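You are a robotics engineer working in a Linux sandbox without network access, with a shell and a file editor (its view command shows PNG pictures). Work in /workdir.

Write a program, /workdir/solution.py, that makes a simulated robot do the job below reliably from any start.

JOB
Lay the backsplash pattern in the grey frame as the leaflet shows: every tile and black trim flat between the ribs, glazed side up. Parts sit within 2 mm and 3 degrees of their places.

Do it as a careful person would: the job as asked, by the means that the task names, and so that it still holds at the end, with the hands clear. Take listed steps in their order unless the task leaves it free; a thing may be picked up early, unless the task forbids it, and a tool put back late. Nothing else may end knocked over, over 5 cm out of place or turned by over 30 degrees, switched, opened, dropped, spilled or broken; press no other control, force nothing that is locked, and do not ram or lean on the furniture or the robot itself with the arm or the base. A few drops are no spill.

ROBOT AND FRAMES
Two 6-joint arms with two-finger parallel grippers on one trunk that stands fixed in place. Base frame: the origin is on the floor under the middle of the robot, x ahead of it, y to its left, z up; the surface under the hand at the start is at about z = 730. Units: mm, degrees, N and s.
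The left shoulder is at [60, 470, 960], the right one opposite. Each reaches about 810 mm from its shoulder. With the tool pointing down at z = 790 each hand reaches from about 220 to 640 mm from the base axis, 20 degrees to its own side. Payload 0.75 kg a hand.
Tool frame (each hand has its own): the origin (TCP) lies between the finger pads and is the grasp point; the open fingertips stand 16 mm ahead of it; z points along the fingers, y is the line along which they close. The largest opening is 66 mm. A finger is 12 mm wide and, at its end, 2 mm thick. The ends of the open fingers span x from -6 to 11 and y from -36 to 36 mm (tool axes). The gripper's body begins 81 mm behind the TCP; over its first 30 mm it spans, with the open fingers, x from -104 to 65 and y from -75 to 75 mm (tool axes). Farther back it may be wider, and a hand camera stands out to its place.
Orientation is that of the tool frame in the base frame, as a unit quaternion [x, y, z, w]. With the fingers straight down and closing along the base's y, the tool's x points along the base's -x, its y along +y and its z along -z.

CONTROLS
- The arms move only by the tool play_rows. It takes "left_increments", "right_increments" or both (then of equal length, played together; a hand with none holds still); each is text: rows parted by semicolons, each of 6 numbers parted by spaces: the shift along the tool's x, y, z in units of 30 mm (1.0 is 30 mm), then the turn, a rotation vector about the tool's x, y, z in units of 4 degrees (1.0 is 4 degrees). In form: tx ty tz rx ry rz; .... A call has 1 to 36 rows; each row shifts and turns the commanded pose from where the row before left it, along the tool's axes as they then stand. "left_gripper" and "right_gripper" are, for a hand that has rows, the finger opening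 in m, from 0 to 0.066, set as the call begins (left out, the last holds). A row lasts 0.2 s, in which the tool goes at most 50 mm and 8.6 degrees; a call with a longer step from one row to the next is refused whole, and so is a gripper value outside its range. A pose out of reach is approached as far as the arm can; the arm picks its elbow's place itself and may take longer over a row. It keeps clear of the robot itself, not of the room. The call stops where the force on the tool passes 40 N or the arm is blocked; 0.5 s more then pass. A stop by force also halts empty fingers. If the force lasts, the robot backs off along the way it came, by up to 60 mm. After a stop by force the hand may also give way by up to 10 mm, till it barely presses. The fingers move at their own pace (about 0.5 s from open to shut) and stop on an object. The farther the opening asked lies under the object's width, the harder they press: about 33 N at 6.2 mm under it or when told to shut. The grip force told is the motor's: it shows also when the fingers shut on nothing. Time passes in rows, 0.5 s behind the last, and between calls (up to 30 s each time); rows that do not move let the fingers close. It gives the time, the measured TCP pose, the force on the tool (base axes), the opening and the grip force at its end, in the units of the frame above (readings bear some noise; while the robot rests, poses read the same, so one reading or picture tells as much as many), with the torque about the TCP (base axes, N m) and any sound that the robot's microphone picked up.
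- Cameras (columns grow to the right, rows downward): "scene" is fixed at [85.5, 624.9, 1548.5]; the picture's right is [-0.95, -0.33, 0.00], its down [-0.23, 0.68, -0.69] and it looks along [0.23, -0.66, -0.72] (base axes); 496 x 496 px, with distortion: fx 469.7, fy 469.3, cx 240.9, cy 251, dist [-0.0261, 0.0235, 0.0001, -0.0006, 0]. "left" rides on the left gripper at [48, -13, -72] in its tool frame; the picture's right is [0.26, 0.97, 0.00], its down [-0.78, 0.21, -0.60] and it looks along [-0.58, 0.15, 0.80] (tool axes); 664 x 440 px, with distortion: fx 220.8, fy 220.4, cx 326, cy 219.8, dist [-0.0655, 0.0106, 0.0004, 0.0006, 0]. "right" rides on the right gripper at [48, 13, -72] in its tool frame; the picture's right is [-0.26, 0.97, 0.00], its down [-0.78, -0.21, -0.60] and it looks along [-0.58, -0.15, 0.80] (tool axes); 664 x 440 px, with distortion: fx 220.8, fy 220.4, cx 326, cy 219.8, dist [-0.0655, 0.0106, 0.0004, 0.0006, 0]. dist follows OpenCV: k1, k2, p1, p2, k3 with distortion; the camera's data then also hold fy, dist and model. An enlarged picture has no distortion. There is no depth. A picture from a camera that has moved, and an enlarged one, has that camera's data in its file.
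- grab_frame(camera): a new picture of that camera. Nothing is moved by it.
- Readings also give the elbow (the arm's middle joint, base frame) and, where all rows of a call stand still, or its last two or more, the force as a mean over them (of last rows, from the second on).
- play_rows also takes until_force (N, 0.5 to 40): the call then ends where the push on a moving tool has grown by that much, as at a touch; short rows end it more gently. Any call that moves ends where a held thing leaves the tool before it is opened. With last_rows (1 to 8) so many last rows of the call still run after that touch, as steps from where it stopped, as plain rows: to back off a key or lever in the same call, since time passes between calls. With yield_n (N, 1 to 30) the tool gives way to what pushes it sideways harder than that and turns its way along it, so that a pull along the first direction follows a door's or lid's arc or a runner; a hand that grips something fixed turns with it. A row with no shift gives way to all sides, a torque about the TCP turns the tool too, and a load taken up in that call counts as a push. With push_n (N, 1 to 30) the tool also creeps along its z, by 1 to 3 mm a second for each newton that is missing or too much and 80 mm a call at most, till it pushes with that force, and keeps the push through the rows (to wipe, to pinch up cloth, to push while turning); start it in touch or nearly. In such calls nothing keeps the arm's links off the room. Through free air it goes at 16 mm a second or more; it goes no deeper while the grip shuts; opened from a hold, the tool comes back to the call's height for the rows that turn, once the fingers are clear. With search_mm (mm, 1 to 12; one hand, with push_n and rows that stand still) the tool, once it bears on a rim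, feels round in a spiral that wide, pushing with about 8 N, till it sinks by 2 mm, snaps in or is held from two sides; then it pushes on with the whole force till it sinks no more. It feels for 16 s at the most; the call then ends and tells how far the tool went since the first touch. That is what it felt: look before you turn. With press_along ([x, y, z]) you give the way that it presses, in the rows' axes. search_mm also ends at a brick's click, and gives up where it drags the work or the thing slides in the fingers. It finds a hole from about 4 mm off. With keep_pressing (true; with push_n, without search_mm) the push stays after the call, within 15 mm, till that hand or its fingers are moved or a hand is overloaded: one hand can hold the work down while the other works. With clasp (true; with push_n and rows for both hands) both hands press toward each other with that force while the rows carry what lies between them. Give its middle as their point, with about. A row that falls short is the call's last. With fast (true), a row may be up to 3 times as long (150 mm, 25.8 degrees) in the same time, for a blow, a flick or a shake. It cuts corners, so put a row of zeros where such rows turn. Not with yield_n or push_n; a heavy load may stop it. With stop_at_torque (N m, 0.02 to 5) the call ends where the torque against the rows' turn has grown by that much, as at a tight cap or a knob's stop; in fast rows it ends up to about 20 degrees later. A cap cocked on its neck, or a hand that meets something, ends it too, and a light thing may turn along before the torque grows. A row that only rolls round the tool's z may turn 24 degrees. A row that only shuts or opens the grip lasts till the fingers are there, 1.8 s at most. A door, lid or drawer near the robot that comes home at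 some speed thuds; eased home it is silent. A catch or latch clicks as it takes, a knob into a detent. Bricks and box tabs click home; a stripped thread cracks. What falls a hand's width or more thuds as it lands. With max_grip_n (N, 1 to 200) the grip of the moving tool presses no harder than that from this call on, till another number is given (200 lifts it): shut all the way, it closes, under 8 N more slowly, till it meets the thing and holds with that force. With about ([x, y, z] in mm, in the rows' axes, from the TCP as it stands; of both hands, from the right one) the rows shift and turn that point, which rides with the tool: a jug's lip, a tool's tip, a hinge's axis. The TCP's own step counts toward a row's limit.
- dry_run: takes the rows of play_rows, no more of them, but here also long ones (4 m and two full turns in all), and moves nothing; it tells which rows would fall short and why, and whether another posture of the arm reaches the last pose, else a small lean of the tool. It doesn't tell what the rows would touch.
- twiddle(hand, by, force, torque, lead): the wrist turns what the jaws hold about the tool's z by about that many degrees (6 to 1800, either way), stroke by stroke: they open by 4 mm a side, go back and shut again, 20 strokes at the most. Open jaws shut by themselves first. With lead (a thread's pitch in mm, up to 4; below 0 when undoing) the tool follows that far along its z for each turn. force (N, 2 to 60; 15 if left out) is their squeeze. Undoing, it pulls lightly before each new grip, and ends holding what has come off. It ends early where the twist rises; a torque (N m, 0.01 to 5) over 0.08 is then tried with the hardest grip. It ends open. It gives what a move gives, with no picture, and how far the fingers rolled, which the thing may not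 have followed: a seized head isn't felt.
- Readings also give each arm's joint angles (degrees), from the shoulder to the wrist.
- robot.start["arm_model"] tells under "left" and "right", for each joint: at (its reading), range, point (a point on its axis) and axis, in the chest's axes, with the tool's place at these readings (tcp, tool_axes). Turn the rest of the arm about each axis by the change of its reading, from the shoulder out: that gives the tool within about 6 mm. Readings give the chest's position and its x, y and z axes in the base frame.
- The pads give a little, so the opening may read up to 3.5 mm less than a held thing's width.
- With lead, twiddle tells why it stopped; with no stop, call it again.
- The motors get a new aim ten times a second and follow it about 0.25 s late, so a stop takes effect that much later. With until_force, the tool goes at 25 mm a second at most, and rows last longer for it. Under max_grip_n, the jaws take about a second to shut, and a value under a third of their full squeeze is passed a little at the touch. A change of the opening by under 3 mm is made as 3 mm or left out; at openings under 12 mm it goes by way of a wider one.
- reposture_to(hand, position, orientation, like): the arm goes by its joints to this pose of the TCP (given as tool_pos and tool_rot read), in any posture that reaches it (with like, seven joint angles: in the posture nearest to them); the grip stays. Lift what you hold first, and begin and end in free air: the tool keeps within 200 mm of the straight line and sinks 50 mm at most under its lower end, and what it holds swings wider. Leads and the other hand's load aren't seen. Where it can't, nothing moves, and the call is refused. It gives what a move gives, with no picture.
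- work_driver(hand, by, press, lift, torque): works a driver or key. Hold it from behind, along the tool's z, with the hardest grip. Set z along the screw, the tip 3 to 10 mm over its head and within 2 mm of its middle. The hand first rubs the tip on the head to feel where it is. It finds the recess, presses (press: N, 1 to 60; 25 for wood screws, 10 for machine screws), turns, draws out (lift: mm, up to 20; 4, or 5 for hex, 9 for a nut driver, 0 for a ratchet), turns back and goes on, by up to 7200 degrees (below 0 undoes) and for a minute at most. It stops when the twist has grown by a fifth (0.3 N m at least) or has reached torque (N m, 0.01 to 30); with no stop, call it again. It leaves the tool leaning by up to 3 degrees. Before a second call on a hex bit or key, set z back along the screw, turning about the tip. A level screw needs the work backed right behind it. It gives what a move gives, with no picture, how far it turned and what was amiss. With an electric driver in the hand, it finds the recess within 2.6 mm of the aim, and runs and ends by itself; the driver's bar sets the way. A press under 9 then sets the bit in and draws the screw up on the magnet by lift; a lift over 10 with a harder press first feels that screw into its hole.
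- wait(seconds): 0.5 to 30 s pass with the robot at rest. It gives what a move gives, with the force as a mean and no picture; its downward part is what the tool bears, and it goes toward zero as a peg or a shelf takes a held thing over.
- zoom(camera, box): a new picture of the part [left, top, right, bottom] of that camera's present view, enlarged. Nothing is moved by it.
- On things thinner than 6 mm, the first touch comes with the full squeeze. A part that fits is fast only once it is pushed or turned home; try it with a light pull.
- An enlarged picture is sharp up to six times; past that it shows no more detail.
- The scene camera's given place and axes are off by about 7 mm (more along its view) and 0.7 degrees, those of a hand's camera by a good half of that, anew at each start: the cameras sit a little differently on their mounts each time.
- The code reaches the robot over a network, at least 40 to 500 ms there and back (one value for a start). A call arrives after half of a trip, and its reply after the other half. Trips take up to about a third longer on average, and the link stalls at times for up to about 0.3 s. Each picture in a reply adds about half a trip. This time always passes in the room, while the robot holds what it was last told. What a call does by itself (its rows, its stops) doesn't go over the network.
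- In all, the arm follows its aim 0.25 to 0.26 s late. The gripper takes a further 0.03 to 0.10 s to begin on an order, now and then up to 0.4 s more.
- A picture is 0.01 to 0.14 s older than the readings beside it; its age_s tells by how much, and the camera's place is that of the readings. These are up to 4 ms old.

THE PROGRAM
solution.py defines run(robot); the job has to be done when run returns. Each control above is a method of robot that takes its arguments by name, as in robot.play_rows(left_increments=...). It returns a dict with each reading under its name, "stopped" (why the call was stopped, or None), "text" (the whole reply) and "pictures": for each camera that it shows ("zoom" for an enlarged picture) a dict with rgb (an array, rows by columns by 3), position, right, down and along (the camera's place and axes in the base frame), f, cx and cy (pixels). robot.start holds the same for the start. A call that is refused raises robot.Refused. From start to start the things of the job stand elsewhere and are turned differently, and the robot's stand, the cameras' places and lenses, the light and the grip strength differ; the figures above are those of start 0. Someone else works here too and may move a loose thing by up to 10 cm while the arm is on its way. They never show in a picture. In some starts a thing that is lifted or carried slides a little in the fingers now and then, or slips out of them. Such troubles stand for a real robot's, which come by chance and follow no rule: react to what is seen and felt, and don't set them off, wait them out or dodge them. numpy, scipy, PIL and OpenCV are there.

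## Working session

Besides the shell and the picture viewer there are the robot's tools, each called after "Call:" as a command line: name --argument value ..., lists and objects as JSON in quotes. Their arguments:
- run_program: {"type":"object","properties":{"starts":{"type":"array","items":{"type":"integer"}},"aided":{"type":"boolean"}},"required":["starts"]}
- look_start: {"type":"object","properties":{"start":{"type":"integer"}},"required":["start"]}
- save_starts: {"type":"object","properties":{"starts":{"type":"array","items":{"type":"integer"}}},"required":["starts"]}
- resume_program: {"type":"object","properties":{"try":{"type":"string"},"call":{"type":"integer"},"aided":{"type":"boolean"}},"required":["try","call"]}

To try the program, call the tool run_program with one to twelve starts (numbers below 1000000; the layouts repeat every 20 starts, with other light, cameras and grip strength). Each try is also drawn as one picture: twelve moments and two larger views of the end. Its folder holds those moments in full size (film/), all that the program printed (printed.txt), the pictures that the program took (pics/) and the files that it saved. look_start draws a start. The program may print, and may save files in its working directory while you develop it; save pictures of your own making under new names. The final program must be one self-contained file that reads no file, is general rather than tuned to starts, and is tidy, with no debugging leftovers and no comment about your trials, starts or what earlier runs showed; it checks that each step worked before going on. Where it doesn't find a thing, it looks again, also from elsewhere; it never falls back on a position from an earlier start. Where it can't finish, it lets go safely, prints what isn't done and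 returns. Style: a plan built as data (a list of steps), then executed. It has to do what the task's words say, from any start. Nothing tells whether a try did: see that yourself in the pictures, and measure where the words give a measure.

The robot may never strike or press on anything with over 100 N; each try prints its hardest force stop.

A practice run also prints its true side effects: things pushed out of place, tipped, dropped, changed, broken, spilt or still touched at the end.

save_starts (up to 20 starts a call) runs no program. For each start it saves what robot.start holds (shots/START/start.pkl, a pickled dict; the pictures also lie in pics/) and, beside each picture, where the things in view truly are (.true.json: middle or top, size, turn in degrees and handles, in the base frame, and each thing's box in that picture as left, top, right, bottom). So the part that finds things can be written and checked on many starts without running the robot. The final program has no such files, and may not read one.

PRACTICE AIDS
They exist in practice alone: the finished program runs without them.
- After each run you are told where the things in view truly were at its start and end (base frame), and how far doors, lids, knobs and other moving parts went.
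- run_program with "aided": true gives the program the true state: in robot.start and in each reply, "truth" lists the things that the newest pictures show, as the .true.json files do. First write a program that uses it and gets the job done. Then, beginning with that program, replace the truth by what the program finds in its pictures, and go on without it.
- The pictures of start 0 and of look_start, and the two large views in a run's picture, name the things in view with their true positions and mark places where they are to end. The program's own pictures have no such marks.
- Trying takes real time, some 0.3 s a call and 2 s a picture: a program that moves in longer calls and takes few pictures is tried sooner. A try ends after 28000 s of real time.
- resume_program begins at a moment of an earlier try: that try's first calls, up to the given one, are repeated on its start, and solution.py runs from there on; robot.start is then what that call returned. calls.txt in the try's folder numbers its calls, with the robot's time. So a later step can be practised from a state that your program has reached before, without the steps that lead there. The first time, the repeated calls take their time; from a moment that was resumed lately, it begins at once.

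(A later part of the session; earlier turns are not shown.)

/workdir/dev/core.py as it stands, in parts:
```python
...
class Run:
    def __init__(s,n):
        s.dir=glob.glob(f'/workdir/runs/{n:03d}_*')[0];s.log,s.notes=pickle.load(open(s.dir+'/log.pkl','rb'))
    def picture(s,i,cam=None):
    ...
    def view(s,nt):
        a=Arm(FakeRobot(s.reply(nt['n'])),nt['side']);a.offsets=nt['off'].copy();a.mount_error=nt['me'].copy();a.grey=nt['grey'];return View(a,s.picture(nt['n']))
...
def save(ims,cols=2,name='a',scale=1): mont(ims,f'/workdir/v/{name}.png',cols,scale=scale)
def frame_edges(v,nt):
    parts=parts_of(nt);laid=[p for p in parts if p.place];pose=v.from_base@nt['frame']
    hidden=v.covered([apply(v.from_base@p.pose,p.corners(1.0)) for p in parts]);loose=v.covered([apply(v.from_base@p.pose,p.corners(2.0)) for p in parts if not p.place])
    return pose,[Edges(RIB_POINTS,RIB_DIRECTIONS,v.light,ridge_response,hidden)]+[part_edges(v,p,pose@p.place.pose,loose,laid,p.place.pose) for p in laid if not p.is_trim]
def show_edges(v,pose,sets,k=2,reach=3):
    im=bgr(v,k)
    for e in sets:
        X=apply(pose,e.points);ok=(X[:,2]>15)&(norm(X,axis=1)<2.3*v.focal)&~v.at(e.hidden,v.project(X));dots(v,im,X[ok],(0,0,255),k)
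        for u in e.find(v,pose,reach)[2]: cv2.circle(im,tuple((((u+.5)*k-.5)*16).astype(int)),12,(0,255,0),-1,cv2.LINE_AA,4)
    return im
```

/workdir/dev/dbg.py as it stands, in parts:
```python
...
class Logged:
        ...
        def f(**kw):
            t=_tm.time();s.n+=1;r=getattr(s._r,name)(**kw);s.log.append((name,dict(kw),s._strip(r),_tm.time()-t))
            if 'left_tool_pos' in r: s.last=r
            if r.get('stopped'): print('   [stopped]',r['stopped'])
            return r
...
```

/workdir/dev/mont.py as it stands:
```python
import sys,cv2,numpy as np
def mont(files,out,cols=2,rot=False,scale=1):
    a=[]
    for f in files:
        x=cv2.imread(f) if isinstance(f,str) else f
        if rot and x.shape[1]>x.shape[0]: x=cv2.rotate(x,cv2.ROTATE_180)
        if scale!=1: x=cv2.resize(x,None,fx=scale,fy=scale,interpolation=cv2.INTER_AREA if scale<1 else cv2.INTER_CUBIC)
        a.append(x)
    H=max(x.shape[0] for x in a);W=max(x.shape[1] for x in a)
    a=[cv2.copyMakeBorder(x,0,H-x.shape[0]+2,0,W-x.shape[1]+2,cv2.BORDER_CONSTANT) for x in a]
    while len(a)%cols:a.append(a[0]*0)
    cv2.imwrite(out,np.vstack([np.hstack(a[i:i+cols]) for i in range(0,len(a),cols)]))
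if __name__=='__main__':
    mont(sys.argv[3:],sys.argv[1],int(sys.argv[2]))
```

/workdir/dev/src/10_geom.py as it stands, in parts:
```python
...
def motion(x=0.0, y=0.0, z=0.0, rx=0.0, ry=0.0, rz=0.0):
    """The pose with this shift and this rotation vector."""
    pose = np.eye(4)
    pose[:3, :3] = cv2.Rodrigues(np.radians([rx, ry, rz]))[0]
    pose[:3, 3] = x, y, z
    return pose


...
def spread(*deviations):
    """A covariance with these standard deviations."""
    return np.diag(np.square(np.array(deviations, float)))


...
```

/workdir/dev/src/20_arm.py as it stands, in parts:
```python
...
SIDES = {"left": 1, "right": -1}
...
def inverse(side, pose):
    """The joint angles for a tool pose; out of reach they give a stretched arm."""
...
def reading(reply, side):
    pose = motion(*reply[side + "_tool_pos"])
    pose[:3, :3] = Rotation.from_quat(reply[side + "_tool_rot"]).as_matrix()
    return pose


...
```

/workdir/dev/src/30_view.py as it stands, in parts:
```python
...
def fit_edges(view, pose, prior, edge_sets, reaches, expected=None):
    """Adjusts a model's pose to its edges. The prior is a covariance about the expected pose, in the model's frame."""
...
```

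Call:
run_program --starts '[16,0,4]' --aided true

```text
start 16: the program ran to its end; ended at 906 s after 700 calls; force stops 0; side effects: none; picture: runs/015_start16/film.png
truly, at the start (base frame, mm): setting frame middle [455.0, 40.0, 750.0], turned -90.0 degrees; long tile middle [405.0, 279.0, 748.0], turned 3.0 degrees; long tile middle [405.0, 445.0, 748.0], turned -2.0 degrees; long tile middle [523.0, 362.0, 748.0], turned 0.0 degrees; long tile middle [287.0, 279.0, 748.0], turned 2.0 degrees; square tile middle [445.0, -285.0, 748.0], turned -93.0 degrees; long tile middle [405.0, 362.0, 748.0], turned 3.0 degrees; long tile middle [530.0, 289.0, 748.0], turned 171.0 degrees; long tile middle [287.0, 362.0, 748.0], turned 0.0 degrees; long tile middle [523.0, 445.0, 748.0], turned 2.0 degrees; square tile middle [365.0, -365.0, 748.0], turned -93.0 degrees; square tile middle [285.0, -285.0, 748.0], turned -87.0 degrees; square tile middle [445.0, -365.0, 748.0], turned -92.0 degrees; square tile middle [525.0, -285.0, 748.0], turned -90.0 degrees; square tile middle [285.0, -365.0, 748.0], turned -88.0 degrees; square tile middle [525.0, -365.0, 748.0], turned -93.0 degrees
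truly, at the end (base frame, mm): setting frame middle [455.0, 40.0, 750.0], turned -90.0 degrees; long tile middle [479.0, 136.0, 760.0], turned -90.0 degrees; long tile middle [455.0, -80.0, 760.0], turned 1.0 degrees; long tile middle [407.0, 160.0, 760.0], turned 0.0 degrees; long tile middle [383.0, 87.0, 760.0], turned -90.0 degrees; square tile middle [431.0, 111.0, 760.0], turned 0.0 degrees; long tile middle [479.0, -8.0, 760.0], turned -90.0 degrees; long tile middle [455.0, 64.0, 760.0], turned -180.0 degrees; long tile middle [408.0, 16.0, 760.0], turned 0.0 degrees; long tile middle [383.0, -56.0, 760.0], turned -90.0 degrees; square tile middle [431.0, -32.0, 760.0], turned 0.0 degrees; square tile middle [527.0, 16.0, 760.0], turned -90.0 degrees; square tile middle [527.0, -32.0, 760.0], turned -90.0 degrees; square tile middle [527.0, 64.0, 760.0], turned 0.0 degrees; square tile middle [527.0, -80.0, 760.0], turned -90.0 degrees; square tile middle [527.0, 112.0, 760.0], turned 0.0 degrees
.0, room=14.0) call 638 (array([ 1, -1]), 12, np.float64(0.0))
   part 104 129 moved [-0.94 -0.03  3.04 -0.   -0.05 -0.18] 39.0
   part 137 159 moved [-0.32 -0.17 -0.58  0.    0.13  0.06] 3.0
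   part 145 167 moved [ 0.02 -0.1  -0.06 -0.01  0.05  0.01] 3.0
   grasp miss [ 1.34  0.61  0.48 -0.17  0.   -0.27]
   held 64 66 moved [-0.   -0.34 -0.63 -0.05 -0.46 -0.16] 13.2
   held 66 66 moved [-0.   -0.01 -0.01 -0.    0.06  0.03] 13.2
   frame left 241 560 moved [ 0.96 -0.32 -0.33  0.14  0.16  0.1 ]
left trim: the frame is no longer where it was seen
      found black short trim [416.87   1.98 784.9   -4.56  -3.9   90.37]
      found black short trim [ 450.59 -169.9   764.09    0.16    0.21  179.88]
   survey missing {} 20
   STEP left trim left Grip(lean=0, offset=0, roll=0.0, room=14.0) call 656 (array([ 1, -1]), 12, np.float64(0.0))
   part 120 148 moved [-0.84 -0.04  1.73 -0.01  0.01  0.06] 44.0
   part 146 171 moved [-0.17 -0.44  0.99  0.01  0.12 -0.02] 0.0
   part 149 166 moved [-0.02 -0.2  -0.01 -0.01  0.08 -0.  ] 3.0
   grasp miss [ 0.61  0.47 -0.48 -0.33 -0.03 -0.24]
   held 67 68 moved [-0.   -0.43 -0.77 -0.06  0.18 -0.23] 13.2
   held 68 68 moved [-0.    0.04 -0.18 -0.01  0.2   0.07] 13.2
   frame left 295 613 moved [ 0.82 -0.18 -0.77  0.12  0.16  0.1 ]
left trim: the frame is no longer where it was seen
      found black short trim [418.01   1.95 785.36  -4.9   -3.84  90.35]
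      found black short trim [ 450.45 -169.85  764.09   -0.13    0.1    -0.09]
   survey missing {} 20
   STEP left trim left Grip(lean=0, offset=0, roll=0.0, room=14.0) call 677 (array([ 1, -1]), 12, np.float64(0.0))
   part 120 156 moved [-0.61  0.47  0.98  0.    0.03  0.18] 43.0
   part 138 169 moved [-0.08 -0.6   1.02  0.01  0.07 -0.05] 0.0
   part 148 167 moved [-0.22  0.03 -0.19  0.01  0.17 -0.02] 4.0
   grasp miss [ 0.99 -0.03  0.94 -0.29  0.17  0.23]
   held 63 64 moved [-0.   -0.35 -0.37 -0.03  0.25 -0.04] 13.2
   held 64 64 moved [-0.   -0.01 -0.07 -0.01  0.14  0.01] 13.2
   frame left 260 572 moved [ 1.04 -0.19 -0.24  0.17  0.16  0.04]
left trim: the frame is no longer where it was seen
      found black short trim [417.15   3.22 784.84  -5.21  -3.76  90.15]
      found black short trim [ 450.38 -169.58  764.1     0.16    0.2   179.89]
   survey missing {} 20
Could not lay the left trim: the frame is no longer where it was seen. Not done: lay the left trim, lay the right trim, lay the far trim, lay the near trim, check the pattern.
calls 700 real s 1131 robot s 906.4

start 0: the program ran to its end; ended at 904 s after 705 calls; force stops 0; side effects: none; picture: runs/015_start0/film.png
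truly, at the start (base frame, mm): setting frame middle [405.0, -60.0, 750.0], turned -90.0 degrees; long tile middle [355.0, 179.0, 748.0], turned 3.0 degrees; long tile middle [355.0, 345.0, 748.0], turned -2.0 degrees; long tile middle [473.0, 262.0, 748.0], turned 0.0 degrees; long tile middle [237.0, 179.0, 748.0], turned 2.0 degrees; square tile middle [396.0, -371.0, 748.0], turned -119.0 degrees; long tile middle [355.0, 262.0, 748.0], turned 3.0 degrees; long tile middle [473.0, 179.0, 748.0], turned -2.0 degrees; long tile middle [237.0, 262.0, 748.0], turned 0.0 degrees; long tile middle [473.0, 345.0, 748.0], turned 2.0 degrees; square tile middle [315.0, -465.0, 748.0], turned -93.0 degrees; square tile middle [235.0, -385.0, 748.0], turned -87.0 degrees; square tile middle [395.0, -465.0, 748.0], turned -92.0 degrees; square tile middle [485.0, -373.0, 748.0], turned 118.0 degrees; square tile middle [235.0, -465.0, 748.0], turned -88.0 degrees; square tile middle [475.0, -465.0, 748.0], turned -93.0 degrees
truly, at the end (base frame, mm): setting frame middle [405.0, -60.0, 750.0], turned -90.0 degrees; long tile middle [429.0, 36.0, 760.0], turned -90.0 degrees; long tile middle [405.0, -180.0, 760.0], turned 180.0 degrees; long tile middle [357.0, 60.0, 760.0], turned 0.0 degrees; long tile middle [333.0, -11.0, 760.0], turned -90.0 degrees; square tile middle [381.0, 12.0, 760.0], turned 0.0 degrees; long tile middle [429.0, -108.0, 760.0], turned -90.0 degrees; long tile middle [405.0, -35.0, 760.0], turned 0.0 degrees; long tile middle [357.0, -84.0, 760.0], turned 180.0 degrees; long tile middle [333.0, -156.0, 760.0], turned -90.0 degrees; square tile middle [381.0, -132.0, 760.0], turned 0.0 degrees; square tile middle [477.0, -83.0, 760.0],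 turned 0.0 degrees; square tile middle [477.0, 12.0, 760.0], turned -90.0 degrees; square tile middle [477.0, 60.0, 760.0], turned 180.0 degrees; square tile middle [477.0, -180.0, 760.0], turned 0.0 degrees; square tile middle [477.0, -131.0, 760.0], turned 0.0 degrees
640 (array([ 1, -1]), 12, np.float64(0.0))
   part 184 196 moved [ 2.72  0.6  -1.6   0.    0.03 -0.16] 3.0
left trim: the part is no longer where it was seen
      found white square [680.42  80.05 754.02   0.04   0.03 171.37]
      found white square [675.28  15.66 753.99   0.06  -0.04 178.21]
      found white square [681.96  90.02 754.     0.05  -0.02 175.31]
      found white square [676.25  26.89 754.     0.09   0.01 171.42]
      found white long [ 761.88 -140.42  753.81   -0.05   -0.02   95.61]
      found white long [754.55 -67.33 753.74   0.01   0.03  95.88]
      found black short trim [ 403.61 -315.39  764.19   -0.24    0.02    0.17]
      found white square [631.58 177.84 753.92  -0.05   0.   173.75]
      found black long trim [253.53 -59.83 764.32  -0.02  -0.07  90.04]
      found black long trim [210.42 -60.03 763.99   0.03  -0.02  89.99]
      found black long trim [253.61 -59.61 764.24   0.09  -0.17  90.08]
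      found black long trim [210.51 -62.61 764.02   0.    -0.    89.94]
      found black long trim [253.33 -63.86 764.29  -0.01  -0.06  90.12]
      found black long trim [210.41 -63.74 764.02  -0.01   0.02  90.09]
      found black short trim [210.47 -11.97 764.01  -0.01   0.01  89.77]
   survey missing {} 25
   STEP left trim right Grip(lean=0, offset=-45, roll=0.0, room=14.0) call 681 (array([-1, -1]), 15, np.float64(0.0))
   part 196 196 moved [-2.6  -2.57 -4.51  0.    0.05 -0.02] 45.0
   part 196 196 moved [ 0.24  0.26  0.1   0.   -0.01 -0.03] 100.0
   part 196 196 moved [ 0.09 -0.07  0.09  0.    0.13 -0.02] 149.0
   grasp miss [ 0.16 -0.73  0.83 -0.26 -0.2   0.23]
   held 63 63 moved [0.01 0.43 0.06 0.01 0.66 0.32] 13.3
   held 66 74 moved [-8.91 -0.06  1.   -0.06  2.78 -0.79] 13.8
   frame right 193 374 moved [ 0.37 -0.1  -0.27  0.01 -0.11 -0.03]
left trim: the frame is no longer where it was seen
      found black short trim [499.49 -28.44 786.85  -0.53  -6.77  91.68]
      found black short trim [ 402.98 -320.61  764.03    0.06    0.    179.36]
   survey missing {} 26
   STEP left trim right Grip(lean=0, offset=-45, roll=0.0, room=14.0) call 700 (array([-1, -1]), 15, np.float64(0.0))
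   part 89 196 moved [ 0.01 -9.5  -0.77  0.01 -0.   -1.16] 1.0
left trim: the part is no longer where it was seen
   survey missing {} 25
Could not lay the left trim: the part is no longer where it was seen. Not done: lay the left trim, lay the right trim, lay the far trim, lay the near trim, check the pattern.
calls 705 real s 1218 robot s 904.3

start 4: the program ran to its end; ended at 274 s after 146 calls; force stops 0; side effects: none; picture: runs/015_start4/film.png
truly, at the start (base frame, mm): setting frame middle [555.0, 90.0, 750.0], turned -90.0 degrees; long tile middle [505.0, 329.0, 748.0], turned 3.0 degrees; long tile middle [505.0, 495.0, 748.0], turned -2.0 degrees; long tile middle [635.0, 408.0, 748.0], turned -167.0 degrees; long tile middle [387.0, 329.0, 748.0], turned 2.0 degrees; square tile middle [551.0, -255.0, 748.0], turned -5.0 degrees; long tile middle [505.0, 412.0, 748.0], turned 3.0 degrees; long tile middle [623.0, 329.0, 748.0], turned -2.0 degrees; long tile middle [387.0, 412.0, 748.0], turned 0.0 degrees; long tile middle [623.0, 495.0, 748.0], turned 2.0 degrees; square tile middle [465.0, -315.0, 748.0], turned -93.0 degrees; square tile middle [393.0, -247.0, 748.0], turned 46.0 degrees; square tile middle [539.0, -323.0, 748.0], turned -6.0 degrees; square tile middle [625.0, -235.0, 748.0], turned -90.0 degrees; square tile middle [385.0, -315.0, 748.0], turned -88.0 degrees; square tile middle [625.0, -315.0, 748.0], turned -93.0 degrees
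truly, at the end (base frame, mm): setting frame middle [534.0, 125.0, 750.0], turned -90.0 degrees; long tile middle [505.0, 329.0, 748.0], turned 3.0 degrees; long tile middle [505.0, 495.0, 748.0], turned -2.0 degrees; long tile middle [635.0, 408.0, 748.0], turned -167.0 degrees; long tile middle [387.0, 329.0, 748.0], turned 2.0 degrees; square tile middle [551.0, -255.0, 748.0], turned -5.0 degrees; long tile middle [505.0, 412.0, 748.0], turned 3.0 degrees; long tile middle [623.0, 329.0, 748.0], turned -2.0 degrees; long tile middle [387.0, 412.0, 748.0], turned 0.0 degrees; long tile middle [623.0, 495.0, 748.0], turned 2.0 degrees; square tile middle [465.0, -315.0, 748.0], turned -93.0 degrees; square tile middle [393.0, -247.0, 748.0], turned 46.0 degrees; square tile middle [539.0, -323.0, 748.0], turned -6.0 degrees; square tile middle [625.0, -235.0, 748.0], turned -90.0 degrees; square tile middle [450.0, 80.0, 765.0], turned -46.0 degrees; square tile middle [625.0, -315.0, 748.0], turned -93.0 degrees
ound yellow square [ 457.96 -295.32  754.02    0.     -0.     85.65]
      found white long [520.45 424.44 753.93   0.03   0.07   1.05]
      found white long [400.82 346.58 753.88   0.02   0.04   0.13]
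      found black long trim [403.68 110.28 763.94   0.01  -0.01  88.22]
   survey missing {} 20
   STEP blue square tile at row 1, column 1 left Grip(lean=8, offset=0, roll=0.0, room=14.0) call 129 (array([-1,  1]), 10, np.float64(0.0))
   part 84 84 moved [-4.35  1.66  2.17  0.28 -0.66 -0.08] 252.0
   part 84 84 moved [-0.43 -0.6  -0.08  0.25 -0.72 -0.07] 265.0
   grasp miss [ 0.21  1.47  0.58 -0.24  0.09 -0.03]
   held 62 62 moved [-0.54  0.13  0.    0.14 -0.49 -0.38] 43.9
   held 62 62 moved [-0.16 -0.02  0.17 -0.12  0.63 -0.13] 43.9
   frame left 69 244 moved [-7.7  -5.35 -2.14  0.78  0.06  0.25]
blue square tile at row 1, column 1: the frame is no longer where it was seen
      found blue square [ 618.55 -221.58  754.06    0.01   -0.     88.37]
      found blue square [456.1   97.43 768.58   1.12   0.83 132.03]
      found blue square [ 460.5  -215.75  753.91    0.12   -0.01   91.14]
      found green long [403.37 428.97 753.7    0.07   0.24 177.8 ]
      found yellow square [ 545.02 -237.67  754.04    0.01   -0.     82.98]
      found white long [520.31 424.64 754.02   0.07   0.06   0.94]
      found white long [517.83 342.88 753.83  -0.14   0.11   1.  ]
      found white long [400.67 346.86 753.86   0.06   0.06   0.16]
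      found black long trim [403.48 110.65 763.95   0.    -0.    88.16]
   survey missing {} 20
Could not lay the blue square tile at row 1, column 1: the frame is no longer where it was seen. Not done: lay the blue square tile at row 1, column 1, lay the white square tile at row 1, column 2, lay the blue square tile at row 1, column 3, lay the blue square tile at row 1, column 4, lay the white square tile at row 1, column 5, lay the blue square tile at row 1, column 6, lay the green long tile at row 2, column 3, lay the white long tile at row 2, column 1, lay the yellow square tile at row 3, column 2, lay the green long tile at row 3, column 1, lay the white long tile at row 4, column 2, lay the white long tile at row 2, column 4, lay the green long tile at row 3, column 4, lay the yellow square tile at row 3, column 5, lay the green long tile at row 2, column 6, lay the white long tile at row 4, column 5, lay the left trim, lay the right trim, lay the far trim, lay the near trim, check the pattern.
calls 146 real s 304 robot s 273.8
```

```bash
cd /workdir/runs; for s in 16 0; do echo == $s; grep -E "SEAT|NOT|stopped|: the" 015_start$s/printed.txt | sed -e 's/tile at row//; s/column//; s/frame \[.*//' | cut -c1-170; grep -c "aimed" 015_start$s/printed.txt; grep "^   frame" 015_start$s/printed.txt | awk '{printf "%.2f ", $3/$4}'; echo; done; echo; grep -v found 015_start4/printed.txt | head -24 | cut -c1-150
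```

```text
== 16
   SEAT blue square  1,  1 [0.58 0.25 0.5 ] [ 0.53  0.2  -0.01 -0.29  0.95 -0.12] TRUE [  3. 129. -12.] yaw -9 tilt 0 
white square  1,  2: the fingers did not get hold of the part
   SEAT white square  1,  2 [0.66 0.57 1.1 ] [ 0.57 -0.48 -0.01  0.69  2.07  0.2 ] TRUE [0. 0. 0.] yaw 0 tilt 0 
   SEAT blue square  1,  3 [0.22 0.51 0.44] [-0.07  0.36 -0.26 -0.08  0.38  0.38] TRUE [0. 0. 0.] yaw 0 tilt 0 
   SEAT blue square  1,  4 [0.99 0.07 0.3 ] [-0.97 -0.05  0.19  0.07 -0.23  0.03] TRUE [0. 0. 0.] yaw 0 tilt 0 
   SEAT white square  1,  5 [0.22 0.11 0.77] [-0.19  0.09  0.34  0.19  0.92  0.05] TRUE [0. 0. 0.] yaw 0 tilt 0 
   SEAT blue square  1,  6 [0.37 0.2  1.18] [-0.26 -0.1   0.53  0.42  1.26 -0.25] TRUE [0. 0. 0.] yaw 0 tilt 0 
   SEAT green long  2,  3 [0.36 0.59 0.36] [ 0.31  0.47 -0.08 -0.1   0.29  0.14] TRUE [0. 0. 0.] yaw 0 tilt 0 
   SEAT white long  2,  1 [0.33 0.4  0.71] [ 0.22 -0.17  0.47 -0.45  0.08 -0.29] TRUE [0. 0. 0.] yaw 0 tilt 0 
   SEAT yellow square  3,  2 [0.71 0.69 1.36] [ 0.38  0.38  0.01 -0.74  2.69 -0.77] TRUE [ 0. -1.  0.] yaw 0 tilt 0 
   SEAT green long  3,  1 [0.18 0.24 0.54] [-0.11  0.1  -0.1  -0.62  0.24  0.18] TRUE [0. 0. 0.] yaw 0 tilt 0 
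   SEAT white long  4,  2 [0.15 0.38 0.75] [0.05 0.18 0.4  0.21 0.33 0.25] TRUE [0. 0. 0.] yaw 0 tilt 0 
   SEAT white long  2,  4 [0.32 0.64 0.57] [ 0.21 -0.43  0.13  0.05  0.53  0.26] TRUE [0. 0. 0.] yaw 0 tilt 0 
   SEAT green long  3,  4 [0.3  0.53 0.25] [ 0.22  0.35  0.04 -0.37  0.08 -0.22] TRUE [0. 0. 0.] yaw 0 tilt 0 
   SEAT yellow square  3,  5 [0.2  0.47 1.68] [-0.12  0.39  1.53  0.37 -0.01  0.21] TRUE [0. 0. 0.] yaw 0 tilt 0 
   SEAT green long  2,  6 [0.25 0.48 1.04] [-0.02 -0.01  0.07  0.61  0.9   0.57] TRUE [0. 0. 0.] yaw 1 tilt 0 
   SEAT white long  4,  5 [0.42 0.28 0.31] [-0.36 -0.17 -0.13  0.44  0.   -0.13] TRUE [0. 0. 0.] yaw 0 tilt 0 
left trim: the frame is no longer where it was seen
left trim: the frame is no longer where it was seen
left trim: the frame is no longer where it was seen
left trim: the frame is no longer where it was seen
left trim: the frame is no longer where it was seen
left trim: the frame is no longer where it was seen
left trim: the frame is no longer where it was seen
Could not lay the left trim: the frame is no longer where it was seen. Not done: lay the left trim, lay the right trim, lay the far trim, lay the near trim, check the pat
73
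0.88 0.86 0.91 0.90 0.83 0.90 0.80 0.75 0.73 0.74 0.73 0.85 0.76 0.75 0.73 0.69 0.83 0.76 0.73 0.82 0.82 0.85 0.73 0.77 0.78 0.79 0.88 0.85 0.82 0.98 0.73 0.71 0.70 0.96 0.84 0.81 0.80 0.90 0.92 0.87 0.88 0.89 0.84 0.85 0.80 0.99 0.85 0.78 0.75 0.90 0.86 0.80 0.84 0.90 0.85 0.81 0.80 0.78 0.95 0.94 0.95 0.94 0.98 0.96 0.94 0.94 0.97 0.99 0.80 0.73 0.73 0.76 0.96 0.95 0.88 0.85 0.92 0.93 0.50 0.45 0.48 0.44 0.43 0.48 0.45 
== 0
blue square  1,  1: the part is no longer where it was seen
   SEAT blue square  1,  1 [1.41 0.14 0.56] [-1.27  0.    0.02  0.51 -0.87  0.36] TRUE [0. 0. 0.] yaw 0 tilt 0 
white square  1,  2: the frame is no longer where it was seen
   SEAT white square  1,  2 [0.22 0.18 0.51] [ 0.18 -0.14 -0.09  0.32  0.76 -0.1 ] TRUE [0. 0. 0.] yaw 0 tilt 0 
   SEAT blue square  1,  3 [0.18 0.24 0.73] [-0.06 -0.13  0.2   0.67  0.7  -0.29] TRUE [ 0. 48.  0.] yaw 0 tilt 0 
   SEAT blue square  1,  4 [0.57 0.22 0.78] [ 0.46  0.11 -0.34 -0.49  0.64 -0.28] TRUE [0. 0. 0.] yaw 0 tilt 0 
   SEAT white square  1,  5 [0.03 0.39 0.93] [ 0.02  0.38  0.81  0.11 -0.19  0.03] TRUE [0. 0. 0.] yaw 0 tilt 0 
   SEAT blue square  1,  6 [0.21 0.24 0.27] [ 0.05  0.09 -0.17  0.12 -0.12 -0.39] TRUE [0. 0. 0.] yaw 0 tilt 0 
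   SEAT green long  2,  3 [0.47 0.09 0.45] [-0.44 -0.03 -0.06 -0.4   0.29  0.07] TRUE [0. 0. 0.] yaw 0 tilt 0 
   SEAT white long  2,  1 [0.09 0.25 0.69] [-0.02 -0.1   0.59  0.23  0.01  0.18] TRUE [0. 0. 0.] yaw 0 tilt 0 
   SEAT yellow square  3,  2 [0.31 0.33 1.02] [-0.18 -0.21  0.21 -0.85  1.21 -0.31] TRUE [0. 0. 0.] yaw 0 tilt 0 
   SEAT green long  3,  1 [0.18 0.68 0.51] [-0.08  0.48  0.11 -0.48  0.26 -0.24] TRUE [0. 0. 0.] yaw 0 tilt 0 
   SEAT white long  4,  2 [0.52 0.6  0.54] [-0.44 -0.42  0.16  0.43  0.26  0.22] TRUE [0. 0. 0.] yaw 0 tilt 0 
   SEAT white long  2,  4 [0.78 0.55 1.59] [ 0.51 -0.01  0.61  0.08  1.17  0.66] TRUE [0. 0. 0.] yaw 0 tilt 0 
   SEAT green long  3,  4 [0.25 0.18 1.08] [ 0.19 -0.08  0.41  0.39  0.64 -0.13] TRUE [0. 0. 0.] yaw 0 tilt 0 
   SEAT yellow square  3,  5 [0.23 0.72 1.22] [-0.11  0.61  1.03 -0.14 -0.35 -0.29] TRUE [0. 0. 0.] yaw 0 tilt 0 
   [stopped] stopped in row 8 (left hand): the held thing left the tool; the commanded pose is now the measured one
green long  2,  6: the left arm stopped on its way: stopped in row 8 (left hand): the held thing left the tool; the commanded pose is now the measured one
green long  2,  6: the fingers did not get hold of the part
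   SEAT green long  2,  6 [0.4  0.08 0.72] [ 0.4   0.07 -0.28  0.35  0.37 -0.01] TRUE [0. 0. 0.] yaw 0 tilt 0 
   SEAT white long  4,  5 [0.76 0.64 0.75] [ 0.64 -0.39  0.09  0.18  0.72 -0.3 ] TRUE [0. 0. 0.] yaw 0 tilt 0 
left trim: the part is no longer where it was seen
left trim: the frame is no longer where it was seen
left trim: the frame is no longer where it was seen
left trim: the frame is no longer where it was seen
   SEAT left trim [0.68 0.43 7.5 ] [ 0.6   0.34  3.78  0.5  -2.22 -0.04] 
   NOT SEATED
left trim: the part is no longer where it was seen
left trim: the frame is no longer where it was seen
left trim: the part is no longer where it was seen
Could not lay the left trim: the part is no longer where it was seen. Not done: lay the left trim, lay the right trim, lay the far trim, lay the near trim, check the patt
104
0.93 0.86 0.91 0.92 0.90 0.93 0.65 0.66 0.61 0.80 0.52 0.56 0.52 0.51 0.64 0.80 0.76 0.75 0.75 0.84 0.85 0.88 0.86 0.87 0.91 0.88 0.86 0.90 0.87 0.87 0.89 0.90 0.91 0.89 0.88 0.93 0.91 0.93 0.94 0.93 0.88 0.78 0.83 0.92 0.86 0.78 0.80 0.93 0.85 0.88 0.90 0.90 0.88 0.89 0.75 0.81 0.87 0.85 0.94 0.89 0.88 0.96 0.97 0.94 0.96 0.97 0.92 0.81 0.67 0.70 0.90 0.83 0.74 0.74 0.75 0.74 0.74 0.73 0.97 0.53 0.54 0.53 0.58 0.50 0.48 0.46 0.82 0.52 

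   frame left 528 610 moved [ 3.81  0.34  1.67 -1.69  0.2   0.57]
   frame left 487 575 moved [ 0.34 -0.11 -0.18 -0.17 -0.41 -0.03]
   frame left 146 506 moved [ -3.62 -12.44  -1.64   0.15   1.36   0.13]
   frame right 438 551 moved [-14.86  36.49  -1.34  -1.92  -2.45   2.1 ]
   frame right 514 591 moved [ 3.9  -0.72  3.9   0.49 -0.9  -0.7 ]
   frame right 455 577 moved [ 1.91 -0.14 -0.73 -0.28  0.06 -0.02]
checkpoint 0 call 15
   survey missing {} 20
checkpoint 1 call 30
   STEP blue square tile at row 1, column 1 right Grip(lean=22, offset=0, roll=0.0, room=14.0) call 30 None
   part 84 84 moved [ 1.09 -1.74  0.36  0.11 -0.7   0.23] 265.0
   part 84 84 moved [-0.01 -0.02 -0.24  0.06 -0.24 -0.01] 286.0
   grasp miss [-0.77  0.18 -0.04  0.11 -0.08  0.05]
   held 60 60 moved [ 0.36  0.13  0.15  0.15 -0.01  0.31] 43.9
   held 59 59 moved [-0.16  0.03  0.18  0.2   0.03  0.14] 43.9
   frame right 343 430 moved [-0.05  0.02 -1.06 -0.12  0.01 -0.01]
   STEP blue square tile at row 1, column 1 left Grip(lean=0, offset=0, roll=0.0, room=14.0) call 45 (array([-1, -1]), 10, np.float64(-90.000000000000
   part 11 75 moved [-0.   14.55  0.06  0.    0.01 -0.75] 0.0
blue square tile at row 1, column 1: the part is no longer where it was seen
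   survey missing {} 20
   STEP blue square tile at row 1, column 1 left Grip(lean=0, offset=0, roll=0.0, room=14.0) call 52 (array([-1, -1]), 10, np.float64(-90.000000000000
   part 84 84 moved [-4.6  -1.06  0.55  0.38  0.36  0.07] 251.0
   part 84 84 moved [-0.45 -0.32  0.37  0.22 -0.38  0.1 ] 282.0
   grasp miss [ 1.98  0.29  3.2  -0.05  0.27 -0.26]
```

View /workdir/runs/015_start0/film.png

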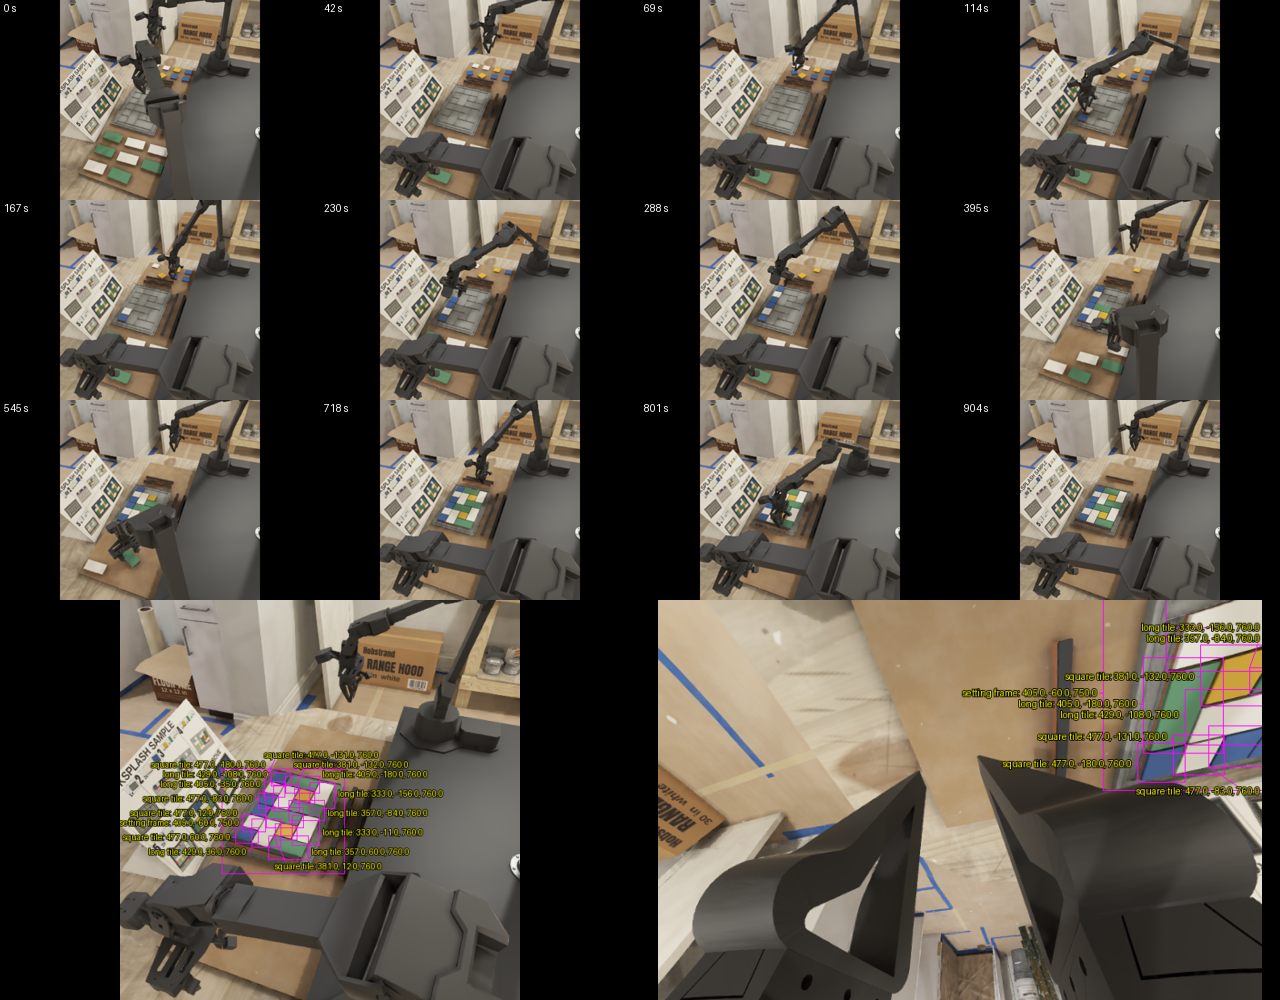

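```bash
cd /workdir/dev; grep -h stopped ../runs/0*/printed.txt | cut -c1-260 | sort | uniq | head; sed -i 's/def __init__(s,n):/def __init__(s,n,st=None):/; s#runs/{n:03d}_\*#runs/{n:03d}_start{"*" if st is None else st}#' core.py; cat > q12.py <<'E'
from core import *
ims=[]
for st,k in ((16,-1),(0,-2)):
    r=Run(15,st);nt=[n for n in r.notes if n['tag']=='hover'][k];v=r.view(nt)
    pose,sets=frame_edges(v,nt);f=fit_edges(v,pose,spread(2,2,2,.5,.5,.5),sets,(6,4,3,2,2));print(f.agreeing,f.visible)
    ims.append(show_edges(v,f.pose,sets)[60:780,60:1400])
save(ims,1)
E
python3 q12.py; grep -B6 -A3 "did not get" ../runs/015_start*/printed.txt | grep -v found | cut -c20-170 | head -70
```

```text
   [stopped] stopped in row 8 (left hand): the held thing left the tool; the commanded pose is now the measured one
   [stopped] stopped in row 9 (left hand): the force on the tool passed its limit at 41 N (the readings are from after the stop); the commanded pose is now the measured one
dict_keys(['stopped', 'text', '1.91 times; it has an f, cx and cy of its own', 'truth', 'pictures'])
dict_keys(['stopped', 'text', 'left hand would fall short', 'truth', 'pictures'])
dict_keys(['stopped', 'text', 'taken', 'truth', 'pictures'])
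dict_keys(['stopped', 'text', 'time_s', 'left_tool_pos', 'left_tool_rot', 'left_ft_force', 'left_mean force', 'left_wrist_torque', 'left_opening', 'left_finger_force', 'left_joint angles', 'left_elbow', 'right_tool_pos', 'right_tool_rot', 'right_ft_force', 'ri
green long tile at row 2, column 6: the left arm stopped on its way: stopped in row 8 (left hand): the held thing left the tool; the commanded pose is now the measured one
stopped in row 12 (left hand): the force on the tool changed by as much as was asked; the commanded pose now lies on the row's line, as far along as the tool got
{'stopped': None, 'text': 'every row is in reach', 'every row is in reach': '', 'truth': [{'name': 'setting frame', 'centre': [405.0, -60.0, 750.0], 'size': [338.0, 242.0, 17.0], 'yaw': -90.0, 'tilt': 0, 'foot_top_z': [742.0, 759.0]}, {'name': 'long tile', 'ce
{'stopped': None, 'time_s': 0.0, 'left_tool_pos': [351.2, 23.4, 985.9], 'left_tool_rot': [0.003, 1.0, 0.008, -0.005], 'left_ft_force': [-1.0, 0.9, 0.7], 'left_wrist_torque': [-0.06, 0.0, -0.02], 'left_opening': 66.0, 'left_finger_force': 0.1, 'left_joint angle
257 572
212 362
printed.txt-   held 70 112 moved [ 0.23 -0.01 -0.11  0.15 -0.17 -0.08] 44.2
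printed.txt-   frame left 621 675 moved [-0.38 -0.14 -0.28  0.07  0.04 -0.07]
printed.txt-   STEP green long tile at row 2, column 6 right Grip(lean=0, offset=0, roll=0.0, room=14.0) call 454 (array([ 1, -1]), 13, np.float64(0.0)
printed.txt-   part 92 132 moved [-0.69 -0.14  0.42 -0.01  0.05  0.02] 332.0
printed.txt-   part 89 132 moved [ 0.06  0.02 -0.35  0.01 -0.02  0.01] 486.0
printed.txt-   grasp miss [ 1.14  1.06  2.94 -0.25  0.11  0.03]
printed.txt:green long tile at row 2, column 6: the fingers did not get hold of the part
printed.txt-   survey missing {} 21

/printed.txt-   held 47 64 moved [ 0.1   0.05  0.02 -0.08  0.36 -0.03] 43.9
/printed.txt-   frame right 328 432 moved [ 0.11  0.09  0.71 -0.1  -0.03  0.1 ]
/printed.txt-   STEP white square tile at row 1, column 2 left Grip(lean=0, offset=0, roll=0.0, room=14.0) call 103 (array([-1, -1]), 10, np.float64(-9
/printed.txt-   part 84 84 moved [-2.7   0.96 -0.19  0.    0.19 -0.14] 248.0
/printed.txt-   part 84 84 moved [ 0.01  0.26 -0.39 -0.15 -0.11 -0.03] 291.0
/printed.txt-   grasp miss [-1.19  2.67 -2.74 -0.38 -0.05  0.08]
/printed.txt:white square tile at row 1, column 2: the fingers did not get hold of the part

printed.txt-   survey missing {} 20
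printed.txt-   STEP blue square tile at row 1, column 1 left Grip(lean=0, offset=0, roll=0.0, room=14.0) call 52 (array([-1, -1]), 10, np.float64(-90.0
printed.txt-   part 84 84 moved [-4.6  -1.06  0.55  0.38  0.36  0.07] 251.0
printed.txt-   part 84 84 moved [-0.45 -0.32  0.37  0.22 -0.38  0.1 ] 282.0
printed.txt-   grasp miss [ 1.98  0.29  3.2  -0.05  0.27 -0.26]
printed.txt:blue square tile at row 1, column 1: the fingers did not get hold of the part
```

View /workdir/v/a.png

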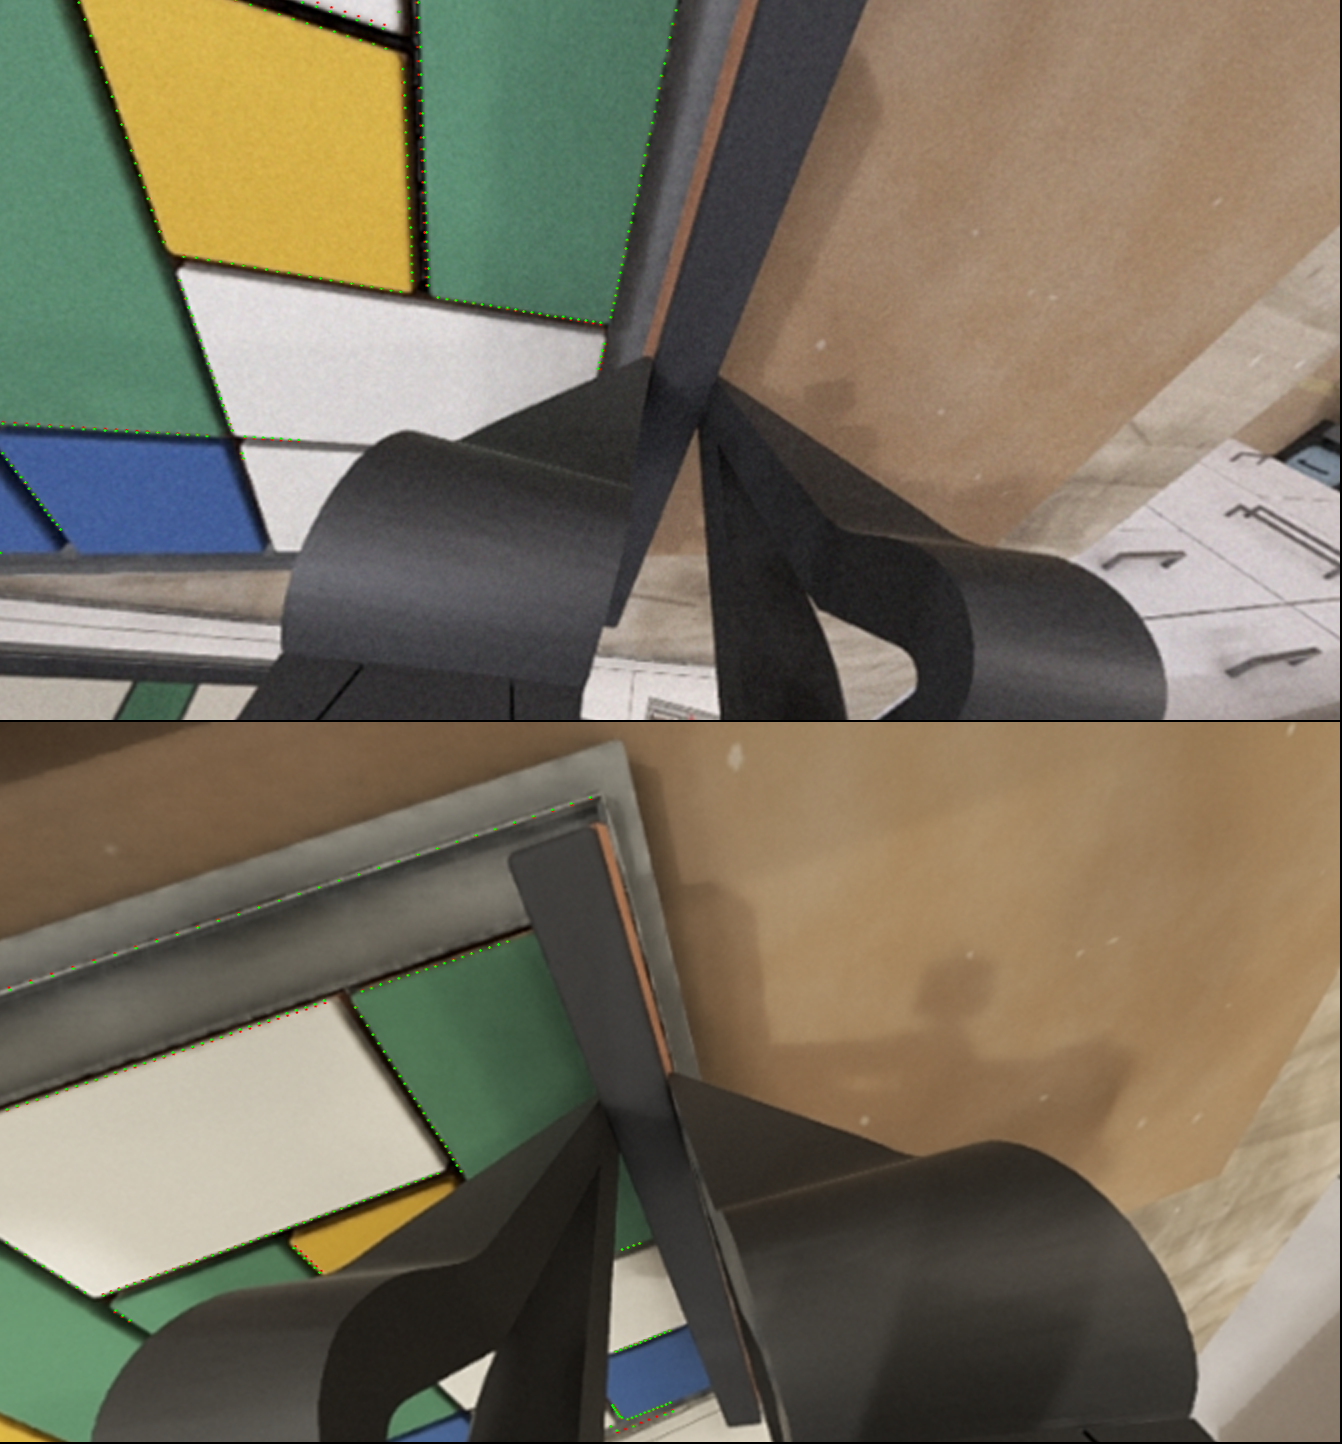

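```bash
cd /workdir/dev; cat > q13.py <<'E'
from core import *
def seq(r,h,a,b):
    # commanded (relative rows) and read joints
    T=inv(np.eye(4));prev=None
    for i,(n,kw,rep,_) in enumerate(r.log):
        if i==0: T=reading(rep,h)
        if n=='reposture_to' and kw['hand']==h: T=motion(*kw['position']);T[:3,:3]=Rotation.from_quat(kw['orientation']).as_matrix()
        if n=='play_rows' and h+'_increments' in kw:
            rows=kw[h+'_increments'].split(';')
            for row in rows: T=T@motion(*np.array(row.split(),float)*[30,30,30,4,4,4])
            if rep['stopped']: T=reading(rep,h)
            if a<=i<=b:
                q=inverse(h,reading(rep,h));c=inverse(h,T)
                print(i,len(rows),'tcp',reading(rep,h)[:3,3],'q',q[[0,1,2,4]],'lead',(c-q)[[0,1,2,4]])
seq(Run(15,16),'left',103,113);print();seq(Run(15,4),'left',52,62);print();seq(Run(15,0),'right',454,464)
E
python3 q13.py; grep -h "grasp miss" ../runs/015_*/printed.txt | tr -d '[]' | awk '{printf "%s ", $5}'
```

```text
105 16 tcp [375.6  -4.1 813.7] q [-54.97  57.    44.67  80.79] lead [ 0.1  -0.82  0.04 -0.68]
107 1 tcp [377.4  -4.7 798.5] q [-54.89  57.57  46.49  77.48] lead [ 0.18 -0.66  0.39 -0.53]
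109 3 tcp [377.6  -4.  785.1] q [-54.79  58.52  47.27  75.75] lead [ 0.24 -0.59  0.31 -0.28]
110 1 tcp [375.5  -0.4 782.9] q [-54.63  58.75  47.3   76.72] lead [ 0.14 -0.8   0.39 -0.21]
111 1 tcp [376.6  -1.7 780.7] q [-54.62  58.71  47.8   75.56] lead [ 0.03 -1.62 -0.02  0.02]
112 1 tcp [380.3  -6.4 790.6] q [-54.61  58.84  45.56  76.86] lead [-0.02 -1.84  0.74 -0.82]
113 1 tcp [379.7  -3.6 786.6] q [-54.63  58.81  46.39  76.48] lead [-0.04 -1.99  1.19 -0.67]

53 10 tcp [458.4  70.7 820.1] q [-44.03  50.59  55.87  71.64] lead [ 0.27 -0.36  0.21 -0.35]
55 1 tcp [453.6  73.6 796.8] q [-44.32  51.72  58.32  68.74] lead [-0.05 -0.59  0.52 -0.54]
57 3 tcp [451.7  75.  783. ] q [-44.34  52.02  60.57  65.67] lead [-0.09 -0.35 -0.25  0.15]
58 1 tcp [451.3  75.4 780.7] q [-44.36  52.51  60.06  66.2 ] lead [-0.08 -0.75 -0.27 -0.23]
59 1 tcp [451.3  76.6 778.6] q [-44.32  52.47  60.58  65.66] lead [-0.11 -2.04 -0.78  0.31]
60 1 tcp [451.   76.4 778.9] q [-44.32  52.4   60.66  65.62] lead [-0.12 -2.15 -0.86  0.36]
61 1 tcp [451.2  76.5 780.7] q [-44.34  52.26  60.55  65.89] lead [-0.12 -2.15 -1.11  0.44]
62 1 tcp [451.2  75.9 781.3] q [-44.34  52.28  60.4   65.99] lead [-0.12 -2.17 -0.96  0.34]

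456 16 tcp [330.1  -6.5 816.6] q [59.09 48.69 60.27 74.48] lead [-0.11 -0.25 -0.8  -0.71]
458 1 tcp [334.1  -1.9 803.4] q [59.03 49.95 60.45 71.55] lead [-0.25 -0.11 -0.42 -0.43]
460 3 tcp [332.8  -3.5 788.7] q [58.96 51.22 60.98 70.27] lead [-0.33 -0.23 -0.54 -0.53]
461 1 tcp [334.8  -3.5 788.2] q [58.9  51.28 60.95 69.96] lead [-0.37 -1.4  -0.67 -0.24]
462 1 tcp [335.   -3.3 788.3] q [58.73 51.24 61.01 69.83] lead [-0.26 -1.46 -0.76  0.31]
463 1 tcp [334.9  -3.4 788.4] q [58.73 51.2  61.07 69.81] lead [ 0.05 -1.49 -0.89  0.57]
464 1 tcp [334.1  -5.  787.1] q [58.77 51.23 61.3  69.95] lead [ 0.05 -1.57 -1.22  0.69]
0.5 -0.1 0.03 0.44 0.39 0.18 -0.09 -0.25 0.98 -0.44 -0.63 0.01 -0.55 -0.76 0.89 0.04 -0.55 0.38 2.94 0.5 0.8 -0.42 -0.34 -0.25 0.57 0.83 0.84 -2.52 0.79 -2.74 0.04 1.57 -0.91 -0.59 -0.21 -0.53 -0.27 -0.04 0.6 0.99 0.57 0.88 0.32 0.38 0.52 -0.07 0.77 0.75 0.54 -0.58 1.25 -0.15 0.48 -0.48 0.94 -0.04 3.2 -0.03 0.71 0.19 0.28 0.58 
```

```bash
cd /workdir/dev; cat > q14.py <<'E'
from core import *
def seq(r,h):
    out=[];q0=None
    for i,(n,kw,rep,_) in enumerate(r.log):
        if i==0: T=reading(rep,h)
        if n=='reposture_to' and kw['hand']==h: T=motion(*kw['position']);T[:3,:3]=Rotation.from_quat(kw['orientation']).as_matrix()
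        if n=='play_rows' and h+'_increments' in kw:
            rows=kw[h+'_increments'].split(';');T0=T
            for row in rows: T=T@motion(*np.array(row.split(),float)*[30,30,30,4,4,4])
            if rep['stopped']: T=reading(rep,h)
            q=inverse(h,reading(rep,h));c=inverse(h,T)
            if q0 is not None: out.append(np.r_[len(rows),q-q0,c-q,q,rep[h+'_opening'],reading(rep,h)[2,3],c-inverse(h,T0),norm((T-T0)[:3,3])])
            q0=q
    return np.array(out)
if __name__=='__main__':
  for st in (16,0,4):
    r=Run(15,st)
    for h in SIDES:
        a=seq(r,h);a=a[(a[:,0]<5)&(a[:,20]>783)];s=f'{st} {h:5s}'
        for j in range(6):
            for sg in(-1,1):
                m=a[:,1+j]*sg>0.3
                s+=f' {a[m,7+j].mean():5.2f}±{a[m,7+j].std():.2f}' if m.sum()>2 else '     -     '
            s+=' |'
        print(s)
E
python3 q14.py
```

```text
16 left   0.14±0.17  0.22±0.13 | -2.25±0.44 -0.40±0.41 | -0.64±0.68 -0.19±0.58 | -0.14±0.21 -0.02±0.19 | -0.12±0.38  0.06±0.43 |  0.08±0.24  0.22±0.21 |
16 right  0.09±0.21     -      | -2.38±0.35 -0.61±0.58 | -0.57±0.60 -0.12±0.77 | -0.19±0.17  0.16±0.35 |  0.01±0.55  0.22±0.35 |  0.11±0.42  0.26±0.24 |
0 left  -0.20±0.09  0.09±0.08 | -2.13±0.59 -0.44±0.24 | -0.82±0.42  0.05±0.54 | -0.05±0.25 -0.03±0.22 | -0.43±0.39  0.12±0.35 | -0.05±0.19 -0.07±0.34 |
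0 right -0.11±0.17  0.04±0.13 | -1.80±0.44 -0.17±0.24 | -0.97±0.78 -0.73±0.95 | -0.20±0.24 -0.06±0.21 | -0.14±0.51 -0.01±0.31 |  0.09±0.35  0.25±0.29 |
4 left      -          -      | -2.43±0.24 -0.54±0.34 | -0.47±0.39  0.57±0.39 |     -      -0.05±0.07 | -0.55±0.27 -0.03±0.30 |  0.17±0.05  0.02±0.27 |
4 right     -          -      |     -          -      | -0.99±0.47     -      |     -          -      |     -          -      |     -          -      |
```

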